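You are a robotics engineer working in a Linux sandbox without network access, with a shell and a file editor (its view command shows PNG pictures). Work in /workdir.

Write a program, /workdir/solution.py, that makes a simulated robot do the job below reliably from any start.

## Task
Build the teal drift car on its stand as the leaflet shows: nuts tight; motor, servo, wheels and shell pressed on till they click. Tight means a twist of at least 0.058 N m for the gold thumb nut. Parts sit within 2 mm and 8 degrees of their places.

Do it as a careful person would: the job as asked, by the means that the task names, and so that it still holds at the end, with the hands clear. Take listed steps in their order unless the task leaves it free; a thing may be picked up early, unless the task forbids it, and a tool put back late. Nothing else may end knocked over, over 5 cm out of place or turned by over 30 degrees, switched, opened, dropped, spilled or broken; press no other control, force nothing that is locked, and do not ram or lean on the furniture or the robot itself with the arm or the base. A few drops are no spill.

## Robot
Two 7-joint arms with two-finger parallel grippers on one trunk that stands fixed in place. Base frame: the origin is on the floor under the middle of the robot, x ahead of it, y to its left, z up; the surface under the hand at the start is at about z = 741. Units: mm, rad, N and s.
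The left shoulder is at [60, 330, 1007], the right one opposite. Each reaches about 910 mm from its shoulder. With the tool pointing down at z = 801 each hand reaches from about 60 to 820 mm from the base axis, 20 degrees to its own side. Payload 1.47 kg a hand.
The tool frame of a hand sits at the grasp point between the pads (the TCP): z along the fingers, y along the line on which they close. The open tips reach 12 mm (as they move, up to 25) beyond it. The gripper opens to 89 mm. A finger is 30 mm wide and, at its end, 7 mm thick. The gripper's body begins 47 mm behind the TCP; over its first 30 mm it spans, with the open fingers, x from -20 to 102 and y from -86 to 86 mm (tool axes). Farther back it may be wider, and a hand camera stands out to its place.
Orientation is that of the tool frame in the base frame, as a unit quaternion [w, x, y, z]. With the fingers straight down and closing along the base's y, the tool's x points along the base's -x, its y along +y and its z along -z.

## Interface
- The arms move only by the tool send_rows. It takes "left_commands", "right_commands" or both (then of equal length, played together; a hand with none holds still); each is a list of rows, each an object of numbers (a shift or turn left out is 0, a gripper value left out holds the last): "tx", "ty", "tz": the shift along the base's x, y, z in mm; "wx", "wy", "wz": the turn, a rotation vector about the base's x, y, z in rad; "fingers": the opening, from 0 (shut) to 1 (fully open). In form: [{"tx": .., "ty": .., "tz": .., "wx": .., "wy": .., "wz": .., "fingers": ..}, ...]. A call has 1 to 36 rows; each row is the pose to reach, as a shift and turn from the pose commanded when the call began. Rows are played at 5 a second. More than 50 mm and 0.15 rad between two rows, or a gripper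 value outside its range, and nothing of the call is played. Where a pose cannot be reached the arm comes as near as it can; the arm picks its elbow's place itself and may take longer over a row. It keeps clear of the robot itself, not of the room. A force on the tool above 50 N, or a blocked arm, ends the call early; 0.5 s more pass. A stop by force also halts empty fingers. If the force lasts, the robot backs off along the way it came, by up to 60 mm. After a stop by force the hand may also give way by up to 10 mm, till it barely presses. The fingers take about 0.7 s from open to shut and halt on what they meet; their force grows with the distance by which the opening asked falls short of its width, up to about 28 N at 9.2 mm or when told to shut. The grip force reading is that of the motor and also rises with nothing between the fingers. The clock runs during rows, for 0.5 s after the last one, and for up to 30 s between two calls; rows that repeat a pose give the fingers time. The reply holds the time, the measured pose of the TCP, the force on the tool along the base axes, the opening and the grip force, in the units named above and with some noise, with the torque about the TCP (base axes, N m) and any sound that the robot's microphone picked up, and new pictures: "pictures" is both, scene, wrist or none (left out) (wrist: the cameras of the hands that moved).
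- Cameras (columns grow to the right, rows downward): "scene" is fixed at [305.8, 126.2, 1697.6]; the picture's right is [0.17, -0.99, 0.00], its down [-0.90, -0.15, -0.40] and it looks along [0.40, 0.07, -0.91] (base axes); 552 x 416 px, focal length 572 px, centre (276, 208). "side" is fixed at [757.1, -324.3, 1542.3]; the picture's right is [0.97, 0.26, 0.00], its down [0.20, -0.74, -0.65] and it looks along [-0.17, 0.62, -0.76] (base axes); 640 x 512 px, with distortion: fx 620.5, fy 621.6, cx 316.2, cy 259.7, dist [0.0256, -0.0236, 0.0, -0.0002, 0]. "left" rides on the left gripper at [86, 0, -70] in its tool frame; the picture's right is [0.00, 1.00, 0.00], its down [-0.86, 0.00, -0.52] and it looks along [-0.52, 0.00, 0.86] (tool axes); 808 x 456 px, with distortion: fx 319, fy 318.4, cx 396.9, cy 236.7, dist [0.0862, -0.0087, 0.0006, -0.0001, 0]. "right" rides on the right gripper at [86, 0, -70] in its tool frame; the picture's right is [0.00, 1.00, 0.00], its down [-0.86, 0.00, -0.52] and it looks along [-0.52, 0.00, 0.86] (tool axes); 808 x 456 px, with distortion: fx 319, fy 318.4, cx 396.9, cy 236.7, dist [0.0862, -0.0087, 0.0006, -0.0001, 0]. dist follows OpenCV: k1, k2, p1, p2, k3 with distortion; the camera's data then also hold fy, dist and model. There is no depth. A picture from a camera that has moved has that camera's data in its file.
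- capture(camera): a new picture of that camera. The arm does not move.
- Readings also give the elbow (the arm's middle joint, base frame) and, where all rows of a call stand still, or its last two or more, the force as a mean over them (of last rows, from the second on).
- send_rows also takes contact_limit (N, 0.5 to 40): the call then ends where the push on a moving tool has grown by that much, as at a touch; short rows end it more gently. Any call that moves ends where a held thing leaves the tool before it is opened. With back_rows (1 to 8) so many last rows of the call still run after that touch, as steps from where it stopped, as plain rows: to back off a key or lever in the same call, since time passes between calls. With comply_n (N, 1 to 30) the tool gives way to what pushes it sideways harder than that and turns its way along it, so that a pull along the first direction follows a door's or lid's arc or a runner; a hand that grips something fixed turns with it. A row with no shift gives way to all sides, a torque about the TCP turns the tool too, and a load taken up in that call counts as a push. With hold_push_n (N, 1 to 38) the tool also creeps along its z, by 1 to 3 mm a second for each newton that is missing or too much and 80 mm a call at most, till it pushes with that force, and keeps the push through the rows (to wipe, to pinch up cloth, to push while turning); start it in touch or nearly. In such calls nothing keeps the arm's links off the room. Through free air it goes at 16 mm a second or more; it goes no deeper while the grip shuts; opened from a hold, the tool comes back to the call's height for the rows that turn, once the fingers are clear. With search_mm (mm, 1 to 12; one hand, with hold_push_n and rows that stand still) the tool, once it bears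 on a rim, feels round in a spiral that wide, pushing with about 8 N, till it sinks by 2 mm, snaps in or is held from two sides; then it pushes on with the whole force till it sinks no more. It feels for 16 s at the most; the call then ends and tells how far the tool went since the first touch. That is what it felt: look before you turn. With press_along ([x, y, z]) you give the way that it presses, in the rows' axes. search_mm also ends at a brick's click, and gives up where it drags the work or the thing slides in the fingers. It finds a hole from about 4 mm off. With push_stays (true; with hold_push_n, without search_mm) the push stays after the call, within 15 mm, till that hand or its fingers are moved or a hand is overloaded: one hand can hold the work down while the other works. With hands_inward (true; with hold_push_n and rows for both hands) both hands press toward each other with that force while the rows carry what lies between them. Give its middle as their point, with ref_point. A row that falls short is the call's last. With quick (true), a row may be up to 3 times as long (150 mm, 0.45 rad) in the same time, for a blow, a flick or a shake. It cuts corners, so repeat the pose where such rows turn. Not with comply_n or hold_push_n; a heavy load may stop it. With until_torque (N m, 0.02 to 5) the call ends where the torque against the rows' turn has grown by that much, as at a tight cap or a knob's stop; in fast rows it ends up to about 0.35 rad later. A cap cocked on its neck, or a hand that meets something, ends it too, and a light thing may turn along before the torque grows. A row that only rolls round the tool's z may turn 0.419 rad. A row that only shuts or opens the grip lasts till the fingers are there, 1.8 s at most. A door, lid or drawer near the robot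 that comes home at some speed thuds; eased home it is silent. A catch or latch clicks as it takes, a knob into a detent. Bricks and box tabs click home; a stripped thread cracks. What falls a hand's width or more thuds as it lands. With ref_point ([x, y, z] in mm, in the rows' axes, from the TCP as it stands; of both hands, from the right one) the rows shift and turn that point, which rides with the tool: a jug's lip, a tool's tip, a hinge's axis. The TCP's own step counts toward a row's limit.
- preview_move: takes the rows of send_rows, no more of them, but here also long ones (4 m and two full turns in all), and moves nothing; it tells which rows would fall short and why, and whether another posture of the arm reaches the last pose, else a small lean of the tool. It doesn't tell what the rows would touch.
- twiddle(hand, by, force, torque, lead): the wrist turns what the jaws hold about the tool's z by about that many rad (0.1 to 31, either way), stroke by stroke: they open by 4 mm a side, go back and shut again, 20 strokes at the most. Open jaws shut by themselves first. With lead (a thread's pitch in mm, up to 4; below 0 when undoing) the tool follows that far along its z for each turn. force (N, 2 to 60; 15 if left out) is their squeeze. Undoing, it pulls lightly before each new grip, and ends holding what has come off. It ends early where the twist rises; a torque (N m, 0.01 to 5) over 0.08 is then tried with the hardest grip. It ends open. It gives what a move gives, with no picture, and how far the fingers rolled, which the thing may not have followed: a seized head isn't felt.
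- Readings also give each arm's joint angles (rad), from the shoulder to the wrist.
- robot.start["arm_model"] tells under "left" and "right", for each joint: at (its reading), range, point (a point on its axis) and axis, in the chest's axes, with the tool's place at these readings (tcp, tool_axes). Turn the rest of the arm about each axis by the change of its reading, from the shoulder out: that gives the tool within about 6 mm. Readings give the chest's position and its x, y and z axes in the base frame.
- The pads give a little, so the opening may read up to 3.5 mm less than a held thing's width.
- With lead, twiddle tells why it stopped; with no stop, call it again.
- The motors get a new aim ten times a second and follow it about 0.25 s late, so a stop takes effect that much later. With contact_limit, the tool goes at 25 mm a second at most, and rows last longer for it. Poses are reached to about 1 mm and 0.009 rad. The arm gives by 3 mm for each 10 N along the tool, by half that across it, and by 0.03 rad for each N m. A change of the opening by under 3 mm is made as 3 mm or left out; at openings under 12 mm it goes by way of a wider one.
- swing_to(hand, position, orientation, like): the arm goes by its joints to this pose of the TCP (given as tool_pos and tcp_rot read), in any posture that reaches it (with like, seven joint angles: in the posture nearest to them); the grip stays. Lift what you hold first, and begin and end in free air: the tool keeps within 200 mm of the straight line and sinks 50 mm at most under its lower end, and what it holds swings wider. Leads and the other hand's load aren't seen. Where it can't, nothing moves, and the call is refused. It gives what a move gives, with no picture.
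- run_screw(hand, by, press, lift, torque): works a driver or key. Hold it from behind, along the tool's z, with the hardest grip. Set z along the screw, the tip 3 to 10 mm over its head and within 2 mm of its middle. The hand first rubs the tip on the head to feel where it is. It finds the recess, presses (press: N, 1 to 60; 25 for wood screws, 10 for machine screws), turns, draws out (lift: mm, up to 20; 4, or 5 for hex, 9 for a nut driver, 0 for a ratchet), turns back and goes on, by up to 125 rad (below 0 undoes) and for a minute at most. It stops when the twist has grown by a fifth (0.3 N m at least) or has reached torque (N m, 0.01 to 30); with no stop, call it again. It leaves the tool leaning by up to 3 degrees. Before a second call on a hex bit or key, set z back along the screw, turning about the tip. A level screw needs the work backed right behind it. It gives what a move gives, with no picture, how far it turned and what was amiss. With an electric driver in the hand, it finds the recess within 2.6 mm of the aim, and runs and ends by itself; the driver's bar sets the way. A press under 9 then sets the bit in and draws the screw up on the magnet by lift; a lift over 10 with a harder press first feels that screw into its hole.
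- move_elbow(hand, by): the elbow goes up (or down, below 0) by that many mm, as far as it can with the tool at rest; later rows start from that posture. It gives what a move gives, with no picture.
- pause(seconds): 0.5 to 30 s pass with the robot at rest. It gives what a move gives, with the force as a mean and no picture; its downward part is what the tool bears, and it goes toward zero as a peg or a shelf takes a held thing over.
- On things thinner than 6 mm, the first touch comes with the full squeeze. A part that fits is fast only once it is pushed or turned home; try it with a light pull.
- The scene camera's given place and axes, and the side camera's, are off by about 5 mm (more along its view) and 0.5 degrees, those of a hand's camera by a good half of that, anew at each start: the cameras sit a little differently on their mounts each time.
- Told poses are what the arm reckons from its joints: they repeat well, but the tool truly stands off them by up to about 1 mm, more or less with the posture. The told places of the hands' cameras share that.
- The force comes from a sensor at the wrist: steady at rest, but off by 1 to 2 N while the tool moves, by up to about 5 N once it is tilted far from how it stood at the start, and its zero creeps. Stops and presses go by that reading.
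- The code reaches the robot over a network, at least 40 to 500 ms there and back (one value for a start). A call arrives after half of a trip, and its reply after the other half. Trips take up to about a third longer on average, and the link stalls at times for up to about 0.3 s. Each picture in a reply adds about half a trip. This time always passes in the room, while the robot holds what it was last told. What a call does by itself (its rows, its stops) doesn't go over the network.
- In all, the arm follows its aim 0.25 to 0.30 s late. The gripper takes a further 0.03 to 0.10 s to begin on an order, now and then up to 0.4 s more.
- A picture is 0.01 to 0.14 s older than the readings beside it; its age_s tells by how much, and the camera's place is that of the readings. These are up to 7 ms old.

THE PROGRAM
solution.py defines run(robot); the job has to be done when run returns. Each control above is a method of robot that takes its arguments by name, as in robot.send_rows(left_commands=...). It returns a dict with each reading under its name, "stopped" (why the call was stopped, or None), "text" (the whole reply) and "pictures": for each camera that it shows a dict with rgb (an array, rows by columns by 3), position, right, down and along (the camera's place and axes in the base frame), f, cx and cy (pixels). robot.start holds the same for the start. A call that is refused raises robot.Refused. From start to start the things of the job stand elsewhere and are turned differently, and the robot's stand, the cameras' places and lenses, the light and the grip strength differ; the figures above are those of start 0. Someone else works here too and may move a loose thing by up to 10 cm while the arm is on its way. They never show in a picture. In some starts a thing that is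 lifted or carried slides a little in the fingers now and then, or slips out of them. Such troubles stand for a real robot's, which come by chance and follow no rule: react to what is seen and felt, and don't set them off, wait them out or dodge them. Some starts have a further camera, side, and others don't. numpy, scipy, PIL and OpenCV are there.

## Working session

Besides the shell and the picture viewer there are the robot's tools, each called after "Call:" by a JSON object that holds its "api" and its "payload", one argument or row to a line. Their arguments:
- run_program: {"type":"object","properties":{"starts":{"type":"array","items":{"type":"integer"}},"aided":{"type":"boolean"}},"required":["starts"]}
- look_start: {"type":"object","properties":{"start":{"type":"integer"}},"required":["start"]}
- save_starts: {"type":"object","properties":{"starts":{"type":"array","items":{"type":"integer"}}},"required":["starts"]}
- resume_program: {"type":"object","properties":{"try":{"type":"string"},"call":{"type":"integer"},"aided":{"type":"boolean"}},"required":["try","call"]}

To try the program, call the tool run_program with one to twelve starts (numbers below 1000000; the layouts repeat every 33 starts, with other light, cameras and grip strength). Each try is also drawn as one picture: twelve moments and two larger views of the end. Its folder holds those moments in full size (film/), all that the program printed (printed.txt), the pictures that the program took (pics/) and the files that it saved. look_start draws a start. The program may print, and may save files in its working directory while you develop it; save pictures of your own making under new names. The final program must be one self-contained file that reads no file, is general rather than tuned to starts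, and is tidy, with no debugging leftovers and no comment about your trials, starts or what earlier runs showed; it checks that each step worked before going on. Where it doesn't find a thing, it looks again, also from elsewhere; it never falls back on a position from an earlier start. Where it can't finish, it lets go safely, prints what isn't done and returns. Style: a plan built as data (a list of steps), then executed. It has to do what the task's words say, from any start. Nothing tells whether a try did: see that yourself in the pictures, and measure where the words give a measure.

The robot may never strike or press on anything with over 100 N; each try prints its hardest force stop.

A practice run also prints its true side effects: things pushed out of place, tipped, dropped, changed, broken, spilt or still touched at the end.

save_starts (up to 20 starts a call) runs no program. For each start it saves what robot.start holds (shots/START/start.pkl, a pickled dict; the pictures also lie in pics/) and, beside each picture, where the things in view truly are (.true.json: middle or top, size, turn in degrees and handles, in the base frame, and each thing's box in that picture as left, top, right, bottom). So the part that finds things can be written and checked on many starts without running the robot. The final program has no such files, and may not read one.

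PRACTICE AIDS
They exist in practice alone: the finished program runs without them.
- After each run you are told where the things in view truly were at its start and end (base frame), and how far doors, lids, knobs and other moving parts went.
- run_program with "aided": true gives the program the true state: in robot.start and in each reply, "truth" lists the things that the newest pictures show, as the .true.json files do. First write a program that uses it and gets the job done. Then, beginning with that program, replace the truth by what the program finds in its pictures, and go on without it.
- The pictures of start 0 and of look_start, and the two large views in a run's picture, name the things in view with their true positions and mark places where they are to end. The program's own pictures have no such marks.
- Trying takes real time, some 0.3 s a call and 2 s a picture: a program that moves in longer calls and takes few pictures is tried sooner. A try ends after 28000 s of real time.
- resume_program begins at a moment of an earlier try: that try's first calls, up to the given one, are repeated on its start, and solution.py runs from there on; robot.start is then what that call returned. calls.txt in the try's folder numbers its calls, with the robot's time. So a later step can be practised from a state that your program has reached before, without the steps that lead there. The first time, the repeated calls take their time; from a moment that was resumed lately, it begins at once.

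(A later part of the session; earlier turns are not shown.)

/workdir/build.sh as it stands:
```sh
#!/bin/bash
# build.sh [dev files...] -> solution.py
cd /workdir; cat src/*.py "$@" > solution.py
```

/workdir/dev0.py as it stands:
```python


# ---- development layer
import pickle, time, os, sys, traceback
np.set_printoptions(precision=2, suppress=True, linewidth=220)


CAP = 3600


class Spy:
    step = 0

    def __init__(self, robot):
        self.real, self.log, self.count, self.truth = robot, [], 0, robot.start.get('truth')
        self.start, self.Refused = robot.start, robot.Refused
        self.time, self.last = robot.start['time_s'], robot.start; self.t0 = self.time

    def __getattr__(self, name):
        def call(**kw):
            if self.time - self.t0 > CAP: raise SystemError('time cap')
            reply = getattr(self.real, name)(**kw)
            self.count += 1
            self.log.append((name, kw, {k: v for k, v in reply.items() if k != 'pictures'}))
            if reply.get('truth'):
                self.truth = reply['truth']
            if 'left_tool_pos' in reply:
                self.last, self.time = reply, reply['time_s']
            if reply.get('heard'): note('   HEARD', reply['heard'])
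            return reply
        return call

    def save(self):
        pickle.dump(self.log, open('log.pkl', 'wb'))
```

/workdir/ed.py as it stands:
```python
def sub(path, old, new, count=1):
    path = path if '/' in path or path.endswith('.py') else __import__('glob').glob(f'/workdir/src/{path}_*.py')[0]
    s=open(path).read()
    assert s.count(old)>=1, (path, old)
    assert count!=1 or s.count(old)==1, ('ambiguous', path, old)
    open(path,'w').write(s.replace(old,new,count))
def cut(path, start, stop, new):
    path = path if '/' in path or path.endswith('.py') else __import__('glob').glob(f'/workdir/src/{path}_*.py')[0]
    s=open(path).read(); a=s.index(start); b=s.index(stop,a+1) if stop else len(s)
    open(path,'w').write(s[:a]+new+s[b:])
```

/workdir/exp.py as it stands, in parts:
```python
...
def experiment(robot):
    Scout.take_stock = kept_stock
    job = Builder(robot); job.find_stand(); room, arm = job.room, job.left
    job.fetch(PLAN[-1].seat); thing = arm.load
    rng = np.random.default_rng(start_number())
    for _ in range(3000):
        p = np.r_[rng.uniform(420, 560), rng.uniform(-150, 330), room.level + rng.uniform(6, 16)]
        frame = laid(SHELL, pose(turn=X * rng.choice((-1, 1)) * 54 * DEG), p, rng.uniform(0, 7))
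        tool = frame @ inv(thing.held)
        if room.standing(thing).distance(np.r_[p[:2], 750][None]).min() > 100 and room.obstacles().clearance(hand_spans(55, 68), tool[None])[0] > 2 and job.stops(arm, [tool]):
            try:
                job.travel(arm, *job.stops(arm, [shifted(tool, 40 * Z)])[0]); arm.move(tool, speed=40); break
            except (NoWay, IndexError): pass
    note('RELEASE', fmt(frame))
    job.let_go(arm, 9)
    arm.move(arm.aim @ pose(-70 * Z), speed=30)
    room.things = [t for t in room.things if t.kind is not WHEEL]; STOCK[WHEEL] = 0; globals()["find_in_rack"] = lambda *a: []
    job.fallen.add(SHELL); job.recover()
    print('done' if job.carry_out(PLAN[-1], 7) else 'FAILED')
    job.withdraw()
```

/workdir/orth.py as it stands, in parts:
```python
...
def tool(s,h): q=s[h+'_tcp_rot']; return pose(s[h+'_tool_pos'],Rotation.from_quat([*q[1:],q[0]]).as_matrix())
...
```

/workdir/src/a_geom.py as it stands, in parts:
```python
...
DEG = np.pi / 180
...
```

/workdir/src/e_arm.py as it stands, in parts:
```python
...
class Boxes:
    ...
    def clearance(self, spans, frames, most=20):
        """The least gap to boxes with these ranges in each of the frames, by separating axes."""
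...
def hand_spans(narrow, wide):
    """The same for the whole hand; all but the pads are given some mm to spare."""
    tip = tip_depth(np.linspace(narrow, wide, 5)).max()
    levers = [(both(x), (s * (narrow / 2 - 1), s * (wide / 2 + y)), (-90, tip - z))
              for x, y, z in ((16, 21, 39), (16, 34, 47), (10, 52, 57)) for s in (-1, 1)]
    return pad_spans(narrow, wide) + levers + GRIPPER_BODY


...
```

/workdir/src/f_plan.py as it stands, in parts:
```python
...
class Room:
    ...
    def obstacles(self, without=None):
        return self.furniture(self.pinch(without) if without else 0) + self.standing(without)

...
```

Call:
{"api": "run_program", "payload": {
  "starts": [36,40,42],
  "aided": true
}}

```text
start 36: the program ran to its end; ended at 190 s after 78 calls; force stops 0; side effects: none; picture: runs/037_start36/film.png
truly, at the start (base frame, mm): green speed controller middle [790.0, 350.0, 747.0], turned 44.0 degrees; yellow battery middle [731.0, 230.0, 747.0], turned 30.0 degrees; pink foam bumper middle [684.0, 363.0, 747.0], turned 2.0 degrees; red top deck middle [763.0, 13.0, 754.0], turned -80.0 degrees; orange kit motor middle [777.0, 306.0, 750.0], turned 10.0 degrees; blue steering servo middle [709.0, 298.0, 749.0], turned -173.0 degrees; gold thumb nut middle [761.0, 158.0, 748.0], turned 22.0 degrees; gold thumb nut middle [794.0, 112.0, 748.0], turned -16.0 degrees; white-spoked kit wheel middle [536.0, 274.0, 758.0], turned 14.0 degrees; white-spoked kit wheel middle [579.0, 285.0, 758.0], turned 14.0 degrees; white-spoked kit wheel middle [587.0, 73.0, 758.0], turned 147.0 degrees; white-spoked kit wheel middle [623.0, 48.0, 758.0], turned 147.0 degrees; teal body shell middle [601.0, -61.0, 764.0], turned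 70.0 degrees; wheel rack middle [605.0, 61.0, 746.0], turned -123.0 degrees; green start lamp middle [540.0, -340.0, 755.0], turned -81.0 degrees; red start lamp middle [608.0, -310.0, 755.0], turned -84.0 degrees
truly, at the end (base frame, mm): green speed controller middle [790.0, 350.0, 747.0], turned 44.0 degrees; yellow battery middle [731.0, 230.0, 747.0], turned 30.0 degrees; pink foam bumper middle [684.0, 363.0, 747.0], turned 2.0 degrees; red top deck middle [763.0, 13.0, 754.0], turned -80.0 degrees; orange kit motor middle [777.0, 306.0, 750.0], turned 10.0 degrees; blue steering servo middle [709.0, 298.0, 749.0], turned -173.0 degrees; gold thumb nut middle [761.0, 158.0, 748.0], turned 22.0 degrees; gold thumb nut middle [794.0, 112.0, 748.0], turned -16.0 degrees; white-spoked kit wheel middle [536.0, 274.0, 758.0], turned 14.0 degrees; white-spoked kit wheel middle [579.0, 285.0, 758.0], turned 14.0 degrees; white-spoked kit wheel middle [587.0, 73.0, 758.0], turned 147.0 degrees; white-spoked kit wheel middle [623.0, 48.0, 758.0], turned 147.0 degrees; teal body shell middle [654.0, 125.0, 823.0], turned -90.0 degrees; wheel rack middle [557.0, 279.0, 746.0], turned -76.0 degrees; blue gantry beam middle [552.0, -575.0, 755.0], turned -90.0 degrees; kit chassis middle [656.0, 125.0, 810.0], turned -90.0 degrees
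done

start 40: the program ran to its end; ended at 163 s after 82 calls; force stops 0; side effects: none; picture: runs/037_start40/film.png
truly, at the start (base frame, mm): green speed controller middle [707.0, 221.0, 747.0], turned 103.0 degrees; yellow battery middle [545.0, 136.0, 747.0], turned 45.0 degrees; pink foam bumper middle [570.0, 402.0, 747.0], turned 81.0 degrees; red top deck middle [744.0, 43.0, 754.0], turned -111.0 degrees; orange kit motor middle [634.0, 239.0, 750.0], turned -113.0 degrees; blue steering servo middle [669.0, 372.0, 749.0], turned 93.0 degrees; gold thumb nut middle [711.0, 365.0, 748.0], turned -169.0 degrees; gold thumb nut middle [461.0, 45.0, 746.0], turned 47.0 degrees; white-spoked kit wheel middle [627.0, 317.0, 758.0], turned -23.0 degrees; white-spoked kit wheel middle [668.0, 300.0, 758.0], turned -23.0 degrees; white-spoked kit wheel middle [624.0, 20.0, 758.0], turned -171.0 degrees; white-spoked kit wheel middle [667.0, 28.0, 758.0], turned -171.0 degrees; teal body shell middle [544.0, -121.0, 764.0], turned 131.0 degrees; wheel rack middle [647.0, 309.0, 746.0], turned -113.0 degrees; kit chassis middle [656.0, 125.0, 810.0], turned -90.0 degrees
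truly, at the end (base frame, mm): green speed controller middle [707.0, 221.0, 747.0], turned 103.0 degrees; yellow battery middle [545.0, 136.0, 747.0], turned 45.0 degrees; pink foam bumper middle [570.0, 402.0, 747.0], turned 81.0 degrees; red top deck middle [744.0, 43.0, 754.0], turned -111.0 degrees; orange kit motor middle [634.0, 239.0, 750.0], turned -113.0 degrees; blue steering servo middle [669.0, 372.0, 749.0], turned 93.0 degrees; gold thumb nut middle [711.0, 365.0, 748.0], turned -169.0 degrees; gold thumb nut middle [461.0, 45.0, 746.0], turned 47.0 degrees; white-spoked kit wheel middle [627.0, 317.0, 758.0], turned -23.0 degrees; white-spoked kit wheel middle [668.0, 300.0, 758.0], turned -23.0 degrees; white-spoked kit wheel middle [624.0, 20.0, 758.0], turned -171.0 degrees; white-spoked kit wheel middle [667.0, 28.0, 758.0], turned -171.0 degrees; teal body shell middle [654.0, 125.0, 823.0], turned -90.0 degrees; wheel rack middle [647.0, 309.0, 746.0], turned -113.0 degrees; kit chassis middle [656.0, 125.0, 810.0], turned -90.0 degrees; green start lamp middle [540.0, -340.0, 755.0], turned -81.0 degrees
done

start 42: the program ran to its end; ended at 178 s after 88 calls; force stops 0; side effects: none; picture: runs/037_start42/film.png
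truly, at the start (base frame, mm): green speed controller middle [702.0, 272.0, 747.0], turned 139.0 degrees; yellow battery middle [499.0, 122.0, 747.0], turned -172.0 degrees; pink foam bumper middle [637.0, 335.0, 747.0], turned -65.0 degrees; red top deck middle [761.0, -13.0, 754.0], turned -64.0 degrees; orange kit motor middle [627.0, 402.0, 750.0], turned -14.0 degrees; blue steering servo middle [564.0, 247.0, 749.0], turned -1.0 degrees; gold thumb nut middle [465.0, 87.0, 746.0], turned 121.0 degrees; gold thumb nut middle [772.0, 61.0, 748.0], turned 174.0 degrees; white-spoked kit wheel middle [626.0, 184.0, 758.0], turned 4.0 degrees; white-spoked kit wheel middle [670.0, 187.0, 758.0], turned 4.0 degrees; white-spoked kit wheel middle [547.0, 29.0, 758.0], turned -171.0 degrees; white-spoked kit wheel middle [590.0, 36.0, 758.0], turned -171.0 degrees; teal body shell middle [669.0, -159.0, 764.0], turned -155.0 degrees; wheel rack middle [568.0, 32.0, 746.0], turned -81.0 degrees; kit chassis middle [656.0, 125.0, 810.0], turned -90.0 degrees; green start lamp middle [540.0, -340.0, 755.0], turned -81.0 degrees
truly, at the end (base frame, mm): green speed controller middle [702.0, 272.0, 747.0], turned 139.0 degrees; yellow battery middle [499.0, 122.0, 747.0], turned -172.0 degrees; pink foam bumper middle [637.0, 335.0, 747.0], turned -65.0 degrees; red top deck middle [761.0, -13.0, 754.0], turned -64.0 degrees; orange kit motor middle [627.0, 402.0, 750.0], turned -14.0 degrees; blue steering servo middle [564.0, 247.0, 749.0], turned -1.0 degrees; gold thumb nut middle [465.0, 87.0, 746.0], turned 121.0 degrees; gold thumb nut middle [772.0, 61.0, 748.0], turned 174.0 degrees; white-spoked kit wheel middle [626.0, 184.0, 758.0], turned 4.0 degrees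; white-spoked kit wheel middle [670.0, 187.0, 758.0], turned 4.0 degrees; white-spoked kit wheel middle [547.0, 29.0, 758.0], turned -171.0 degrees; white-spoked kit wheel middle [590.0, 36.0, 758.0], turned -171.0 degrees; teal body shell middle [654.0, 125.0, 823.0], turned -90.0 degrees; kit chassis middle [656.0, 125.0, 810.0], turned -90.0 degrees; wheel rack middle [647.0, 186.0, 746.0], turned -86.0 degrees; wheel rack middle [568.0, 32.0, 746.0], turned -81.0 degrees
done
```

```bash
cd /workdir; for s in 36 40 42; do grep -E "RELEASE|  shell \[|TROUBLE" runs/037_start$s/notes.txt | cut -c1-170; done
```

```text
[14 24s]   shell [600.08 -60.27 741.95] [  0.13  -0.1  160.75] [600.11 -60.3  761.95] [ 0. -0.  1.]
[27 64s] RELEASE [461.43  42.26 780.52] [ 43.17 -40.31 -79.11]
[51 113s]   shell [465.7   41.76 740.67] [  0.88  -1.04 -86.37] [465.27  41.78 760.66] [0.   0.02 1.  ]
[14 19s]   shell [ 543.61 -121.43  741.33] [   0.34    0.22 -138.89] [ 543.55 -121.52  761.33] [-0.01 -0.    1.  ]
[28 52s] RELEASE [461.8  -77.97 777.47] [ 52.64 -14.57 -28.59]
[52 90s]   shell [462.78 -72.64 742.59] [  2.53   0.03 -33.03] [462.54 -73.47 762.57] [-0.01  0.04  1.  ]
[14 20s]   shell [ 670.21 -160.37  741.39] [  0.07   0.02 -64.94] [ 670.21 -160.39  761.39] [-0.  0.  1.]
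[34 66s] RELEASE [409.57 255.61 779.89] [49.47 26.44 51.89]
[58 107s]   shell [392.1  260.97 740.16] [-0.09  0.02 49.49] [392.09 261.01 760.16] [-0. -0.  1.]
```

```bash
cd /workdir && python - <<'EOF'
from ed import *
sub('exp.py','rng.uniform(6, 16)','rng.uniform(15, 36)')
sub('exp.py','* 54 * DEG','* 74 * DEG')
sub('exp.py','tool[None])[0] > 2','tool[None], 4)[0] == np.clip(room.obstacles().clearance(hand_spans(55, 68), tool[None])[0], 1, 4)')
EOF
./build.sh dev0.py dev1.py dev2.py exp.py && python -c "import solution"
```

```text
(no output)
```

Call:
{"api": "run_program", "payload": {
  "starts": [36,40,42],
  "aided": true
}}

```text
start 36: the program ran to its end; ended at 196 s after 75 calls; force stops 0; side effects: none; picture: runs/038_start36/film.png
truly, at the start (base frame, mm): green speed controller middle [790.0, 350.0, 747.0], turned 44.0 degrees; yellow battery middle [731.0, 230.0, 747.0], turned 30.0 degrees; pink foam bumper middle [684.0, 363.0, 747.0], turned 2.0 degrees; red top deck middle [763.0, 13.0, 754.0], turned -80.0 degrees; orange kit motor middle [777.0, 306.0, 750.0], turned 10.0 degrees; blue steering servo middle [709.0, 298.0, 749.0], turned -173.0 degrees; gold thumb nut middle [761.0, 158.0, 748.0], turned 22.0 degrees; gold thumb nut middle [794.0, 112.0, 748.0], turned -16.0 degrees; white-spoked kit wheel middle [536.0, 274.0, 758.0], turned 14.0 degrees; white-spoked kit wheel middle [579.0, 285.0, 758.0], turned 14.0 degrees; white-spoked kit wheel middle [587.0, 73.0, 758.0], turned 147.0 degrees; white-spoked kit wheel middle [623.0, 48.0, 758.0], turned 147.0 degrees; teal body shell middle [601.0, -61.0, 764.0], turned 70.0 degrees; wheel rack middle [605.0, 61.0, 746.0], turned -123.0 degrees;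 green start lamp middle [540.0, -340.0, 755.0], turned -81.0 degrees; red start lamp middle [608.0, -310.0, 755.0], turned -84.0 degrees
truly, at the end (base frame, mm): green speed controller middle [790.0, 350.0, 747.0], turned 44.0 degrees; yellow battery middle [731.0, 230.0, 747.0], turned 30.0 degrees; pink foam bumper middle [684.0, 363.0, 747.0], turned 2.0 degrees; red top deck middle [763.0, 13.0, 754.0], turned -80.0 degrees; orange kit motor middle [777.0, 306.0, 750.0], turned 10.0 degrees; blue steering servo middle [709.0, 298.0, 749.0], turned -173.0 degrees; gold thumb nut middle [761.0, 158.0, 748.0], turned 22.0 degrees; gold thumb nut middle [794.0, 112.0, 748.0], turned -16.0 degrees; white-spoked kit wheel middle [536.0, 274.0, 758.0], turned 14.0 degrees; white-spoked kit wheel middle [579.0, 285.0, 758.0], turned 14.0 degrees; white-spoked kit wheel middle [587.0, 73.0, 758.0], turned 147.0 degrees; white-spoked kit wheel middle [623.0, 48.0, 758.0], turned 147.0 degrees; teal body shell middle [654.0, 125.0, 823.0], turned -90.0 degrees; wheel rack middle [557.0, 279.0, 746.0], turned -76.0 degrees; blue gantry beam middle [552.0, -575.0, 755.0], turned -90.0 degrees; kit chassis middle [655.0, 125.0, 810.0], turned -90.0 degrees
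done

start 40: the program ran to its end; ended at 162 s after 74 calls; force stops 0; side effects: none; picture: runs/038_start40/film.png
truly, at the start (base frame, mm): green speed controller middle [707.0, 221.0, 747.0], turned 103.0 degrees; yellow battery middle [545.0, 136.0, 747.0], turned 45.0 degrees; pink foam bumper middle [570.0, 402.0, 747.0], turned 81.0 degrees; red top deck middle [744.0, 43.0, 754.0], turned -111.0 degrees; orange kit motor middle [634.0, 239.0, 750.0], turned -113.0 degrees; blue steering servo middle [669.0, 372.0, 749.0], turned 93.0 degrees; gold thumb nut middle [711.0, 365.0, 748.0], turned -169.0 degrees; gold thumb nut middle [461.0, 45.0, 746.0], turned 47.0 degrees; white-spoked kit wheel middle [627.0, 317.0, 758.0], turned -23.0 degrees; white-spoked kit wheel middle [668.0, 300.0, 758.0], turned -23.0 degrees; white-spoked kit wheel middle [624.0, 20.0, 758.0], turned -171.0 degrees; white-spoked kit wheel middle [667.0, 28.0, 758.0], turned -171.0 degrees; teal body shell middle [544.0, -121.0, 764.0], turned 131.0 degrees; wheel rack middle [647.0, 309.0, 746.0], turned -113.0 degrees; kit chassis middle [656.0, 125.0, 810.0], turned -90.0 degrees
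truly, at the end (base frame, mm): green speed controller middle [707.0, 221.0, 747.0], turned 103.0 degrees; yellow battery middle [545.0, 136.0, 747.0], turned 45.0 degrees; pink foam bumper middle [570.0, 402.0, 747.0], turned 81.0 degrees; red top deck middle [744.0, 43.0, 754.0], turned -111.0 degrees; orange kit motor middle [634.0, 239.0, 750.0], turned -113.0 degrees; blue steering servo middle [669.0, 372.0, 749.0], turned 93.0 degrees; gold thumb nut middle [711.0, 365.0, 748.0], turned -169.0 degrees; gold thumb nut middle [461.0, 45.0, 746.0], turned 47.0 degrees; white-spoked kit wheel middle [627.0, 317.0, 758.0], turned -23.0 degrees; white-spoked kit wheel middle [668.0, 300.0, 758.0], turned -23.0 degrees; white-spoked kit wheel middle [624.0, 20.0, 758.0], turned -171.0 degrees; white-spoked kit wheel middle [667.0, 28.0, 758.0], turned -171.0 degrees; teal body shell middle [654.0, 125.0, 823.0], turned -90.0 degrees; wheel rack middle [647.0, 309.0, 746.0], turned -113.0 degrees; kit chassis middle [655.0, 125.0, 810.0], turned -90.0 degrees; green start lamp middle [540.0, -340.0, 755.0], turned -81.0 degrees
done

start 42: the program ran to its end; ended at 171 s after 78 calls; force stops 0; side effects: none; picture: runs/038_start42/film.png
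truly, at the start (base frame, mm): green speed controller middle [702.0, 272.0, 747.0], turned 139.0 degrees; yellow battery middle [499.0, 122.0, 747.0], turned -172.0 degrees; pink foam bumper middle [637.0, 335.0, 747.0], turned -65.0 degrees; red top deck middle [761.0, -13.0, 754.0], turned -64.0 degrees; orange kit motor middle [627.0, 402.0, 750.0], turned -14.0 degrees; blue steering servo middle [564.0, 247.0, 749.0], turned -1.0 degrees; gold thumb nut middle [465.0, 87.0, 746.0], turned 121.0 degrees; gold thumb nut middle [772.0, 61.0, 748.0], turned 174.0 degrees; white-spoked kit wheel middle [626.0, 184.0, 758.0], turned 4.0 degrees; white-spoked kit wheel middle [670.0, 187.0, 758.0], turned 4.0 degrees; white-spoked kit wheel middle [547.0, 29.0, 758.0], turned -171.0 degrees; white-spoked kit wheel middle [590.0, 36.0, 758.0], turned -171.0 degrees; teal body shell middle [669.0, -159.0, 764.0], turned -155.0 degrees; wheel rack middle [568.0, 32.0, 746.0], turned -81.0 degrees; kit chassis middle [656.0, 125.0, 810.0], turned -90.0 degrees; green start lamp middle [540.0, -340.0, 755.0], turned -81.0 degrees
truly, at the end (base frame, mm): green speed controller middle [702.0, 272.0, 747.0], turned 139.0 degrees; yellow battery middle [499.0, 122.0, 747.0], turned -172.0 degrees; pink foam bumper middle [637.0, 335.0, 747.0], turned -65.0 degrees; red top deck middle [761.0, -13.0, 754.0], turned -64.0 degrees; orange kit motor middle [627.0, 402.0, 750.0], turned -14.0 degrees; blue steering servo middle [564.0, 247.0, 749.0], turned -1.0 degrees; gold thumb nut middle [465.0, 87.0, 746.0], turned 121.0 degrees; gold thumb nut middle [772.0, 61.0, 748.0], turned 174.0 degrees; white-spoked kit wheel middle [626.0, 184.0, 758.0], turned 4.0 degrees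; white-spoked kit wheel middle [670.0, 187.0, 758.0], turned 4.0 degrees; white-spoked kit wheel middle [547.0, 29.0, 758.0], turned -171.0 degrees; white-spoked kit wheel middle [590.0, 36.0, 758.0], turned -171.0 degrees; teal body shell middle [654.0, 125.0, 823.0], turned -90.0 degrees; kit chassis middle [656.0, 125.0, 810.0], turned -90.0 degrees; wheel rack middle [647.0, 186.0, 746.0], turned -86.0 degrees; wheel rack middle [568.0, 32.0, 746.0], turned -81.0 degrees
done
```

```bash
cd /workdir; for s in 36 40 42; do echo == $s; sed -n '/RELEASE/,$p' runs/038_start$s/notes.txt | grep -v "stock\|TRUE\|options\|shows\|push\|eased" | cut -c1-190; done
```

```text
== 36
[23 55s] RELEASE [477.66 -40.13 788.58] [-47.73 -70.81  93.97]
[47 114s]   examined shell [599.85 -59.53 761.89] [599.6  -59.59 742.33] [ -0.04   0.06 161.09] 0.77
[47 114s]   shell [599.6  -59.59 742.33] [ -0.04   0.06 161.09] [599.6  -59.58 762.33] [-0.  0.  1.]
[47 114s] == press the shell on
[47 114s]  take shell left at [599.6  -59.58 762.33] cost 0.4 axis 1 off -0 depth 13.0 tilt 0 open +12
[50 149s]   afresh 0.76 0.75 1.02 0.00
[50 149s]   hover [-0.13  0.01  0.48 -0.06  0.17 -0.58]
[52 152s]   near [ 0.53  0.04 -0.13  0.    0.12  0.61] 0.97
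[53 155s]   down [-0.2  -0.86  0.55  0.01 -0.35  0.19] [-0.1  0.8  0.3] None
[60 167s]   held [-0.23  0.71  1.27] [0.16 2.78 0.2 ] 0.65 55.70
[60 167s]   car [0. 0. 0. 0. 0. 0.] 0.00
[62 170s]   held [-0.02 -0.15 -0.77] [-0.19  0.01  0.14] 0.68 61.20
[62 170s]   car [0. 0. 0. 0. 0. 0.] 0.00
[65 177s]   felt [0.91 0.33 1.54] [-0.5  0.3  4.9] []
[68 182s]    HEARD snap
[73 189s]   car [0. 0. 0. 0. 0. 0.] 0.00
[73 189s]   inspect [ 2.81  0.61 -1.17] 1.85 0.90 0.65 0.75
[75 196s] END cpu 82.88 wall 290.40 MB 295
== 40
[23 44s] RELEASE [556.32  45.93 802.28] [ 57.02 -57.89 -76.83]
[46 88s]   examined shell [ 540.47 -118.06  761.22] [ 540.98 -117.79  741.79] [  -0.67   -0.14 -139.49] 0.76
[46 88s]   shell [ 540.98 -117.79  741.79] [  -0.67   -0.14 -139.49] [ 541.14 -117.69  761.79] [ 0.01 -0.    1.  ]
[46 88s] == press the shell on
[46 88s]  take shell left at [ 541.14 -117.69  761.79] cost 0.0 axis 1 off -0 depth 13.0 tilt 1 open +12
[49 125s]   afresh 0.68 0.68 0.42 0.01
[49 125s]   hover [ 0.19 -0.16 -0.17 -0.06 -0.36  0.1 ]
[51 128s]   near [-0.04 -0.3  -0.24 -0.    0.12 -0.12] 0.86
[52 129s]   down [-0.14 -0.06 -0.02 -0.33 -0.28 -0.64] [ 0.3 -0.1  0.1] None
[60 141s]   held [-0.23  0.14 -0.08] [ 0.17  0.14 -0.24] 0.50 56.00
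[60 141s]   car [ 0.19 -0.   -0.    0.    0.01  0.3 ] 0.27
[62 143s]   held [-0.22  0.28 -0.65] [ 0.13  0.39 -0.23] 0.57 61.20
[62 143s]   car [-0.22  0.    0.01  0.   -0.    0.04] 0.35
[65 149s]   felt [ 0.33 -0.49  1.01] [-0.2  0.5  4.1] []
[67 152s]    HEARD snap
[72 157s]   car [0. 0. 0. 0. 0. 0.] 0.00
[72 157s]   inspect [-0.46 -0.06  0.25] 0.53 0.30 0.96 0.64
[74 162s] END cpu 88.93 wall 287.97 MB 301
== 42
[24 53s] RELEASE [475.42  59.04 786.56] [ 62.1  -48.92 -64.92]
[48 99s]   examined shell [ 671.1  -149.6   761.59] [ 671.27 -149.12  742.3 ] [ -0.03  -0.24 -49.9 ] 0.81
[48 99s]   shell [ 671.27 -149.12  742.3 ] [ -0.03  -0.24 -49.9 ] [ 671.2  -149.07  762.29] [0. 0. 1.]
[48 99s] == press the shell on
[48 99s]  take shell left at [ 671.2  -149.07  762.29] cost 1.6 axis 1 off 0 depth 10.0 tilt 20 open +12
[52 136s]   afresh 0.69 0.69 0.83 0.00
[52 136s]   hover [-0.21 -0.05  0.09  0.04 -0.11 -0.53]
[54 138s]   near [-0.05  0.16 -0.19 -0.01  0.06 -0.12] 0.56
[55 140s]   down [ 0.05 -0.03  0.24 -0.07 -0.09  0.14] [ 0.  -0.3  0. ] None
[63 149s]   held [-0.03  0.74  0.83] [-0.14  0.18  0.15] 0.63 56.00
[63 149s]   car [0. 0. 0. 0. 0. 0.] 0.00
[65 151s]   held [-0.14 -0.09 -0.08] [-0.13 -0.14  0.06] 0.68 61.20
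[65 151s]   car [0. 0. 0. 0. 0. 0.] 0.00
[68 157s]   felt [0.6  0.08 1.52] [ 0.7 -0.1  4. ] []
[71 161s]    HEARD snap
[76 166s]   car [0. 0. 0. 0. 0. 0.] 0.00
[76 166s]   inspect [ 0.39 -0.02 -0.57] 0.55 0.30 0.93 0.69
[78 171s] END cpu 93.11 wall 288.51 MB 295
```

```bash
cd /workdir && wc -l src/*.py && cat build.sh && cat exp.py
```

```text
   212 src/a_geom.py
   178 src/b_view.py
    60 src/c_calib.py
   188 src/d_kit.py
   258 src/e_arm.py
   508 src/f_plan.py
   264 src/g_find.py
   656 src/h_steps.py
  2324 total
#!/bin/bash
# build.sh [dev files...] -> solution.py
cd /workdir; cat src/*.py "$@" > solution.py


real_stock = Scout.take_stock


def kept_stock(self, views=None):
    real_stock(self, views); route.job = self
    checkpoint(self, f'stock{getattr(keep, "n", 0)}')
    for t in self.room.loose(SHELL): note('  shell', fmt(t.frame), t.middle, t.frame[2, :3])
    note('  TRUE', [d for d in (self.robot.truth or []) if 'shell' in str(d.get('name'))])


def experiment(robot):
    Scout.take_stock = kept_stock
    job = Builder(robot); job.find_stand(); room, arm = job.room, job.left
    job.fetch(PLAN[-1].seat); thing = arm.load
    rng = np.random.default_rng(start_number())
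    for _ in range(3000):
        p = np.r_[rng.uniform(420, 560), rng.uniform(-150, 330), room.level + rng.uniform(15, 36)]
        frame = laid(SHELL, pose(turn=X * rng.choice((-1, 1)) * 74 * DEG), p, rng.uniform(0, 7))
        tool = frame @ inv(thing.held)
        if room.standing(thing).distance(np.r_[p[:2], 750][None]).min() > 100 and room.obstacles().clearance(hand_spans(55, 68), tool[None], 4)[0] == np.clip(room.obstacles().clearance(hand_spans(55, 68), tool[None])[0], 1, 4) and job.stops(arm, [tool]):
            try:
                job.travel(arm, *job.stops(arm, [shifted(tool, 40 * Z)])[0]); arm.move(tool, speed=40); break
            except (NoWay, IndexError): pass
    note('RELEASE', fmt(frame))
    job.let_go(arm, 9)
    arm.move(arm.aim @ pose(-70 * Z), speed=30)
    room.things = [t for t in room.things if t.kind is not WHEEL]; STOCK[WHEEL] = 0; globals()["find_in_rack"] = lambda *a: []
    job.fallen.add(SHELL); job.recover()
    print('done' if job.carry_out(PLAN[-1], 7) else 'FAILED')
    job.withdraw()
```

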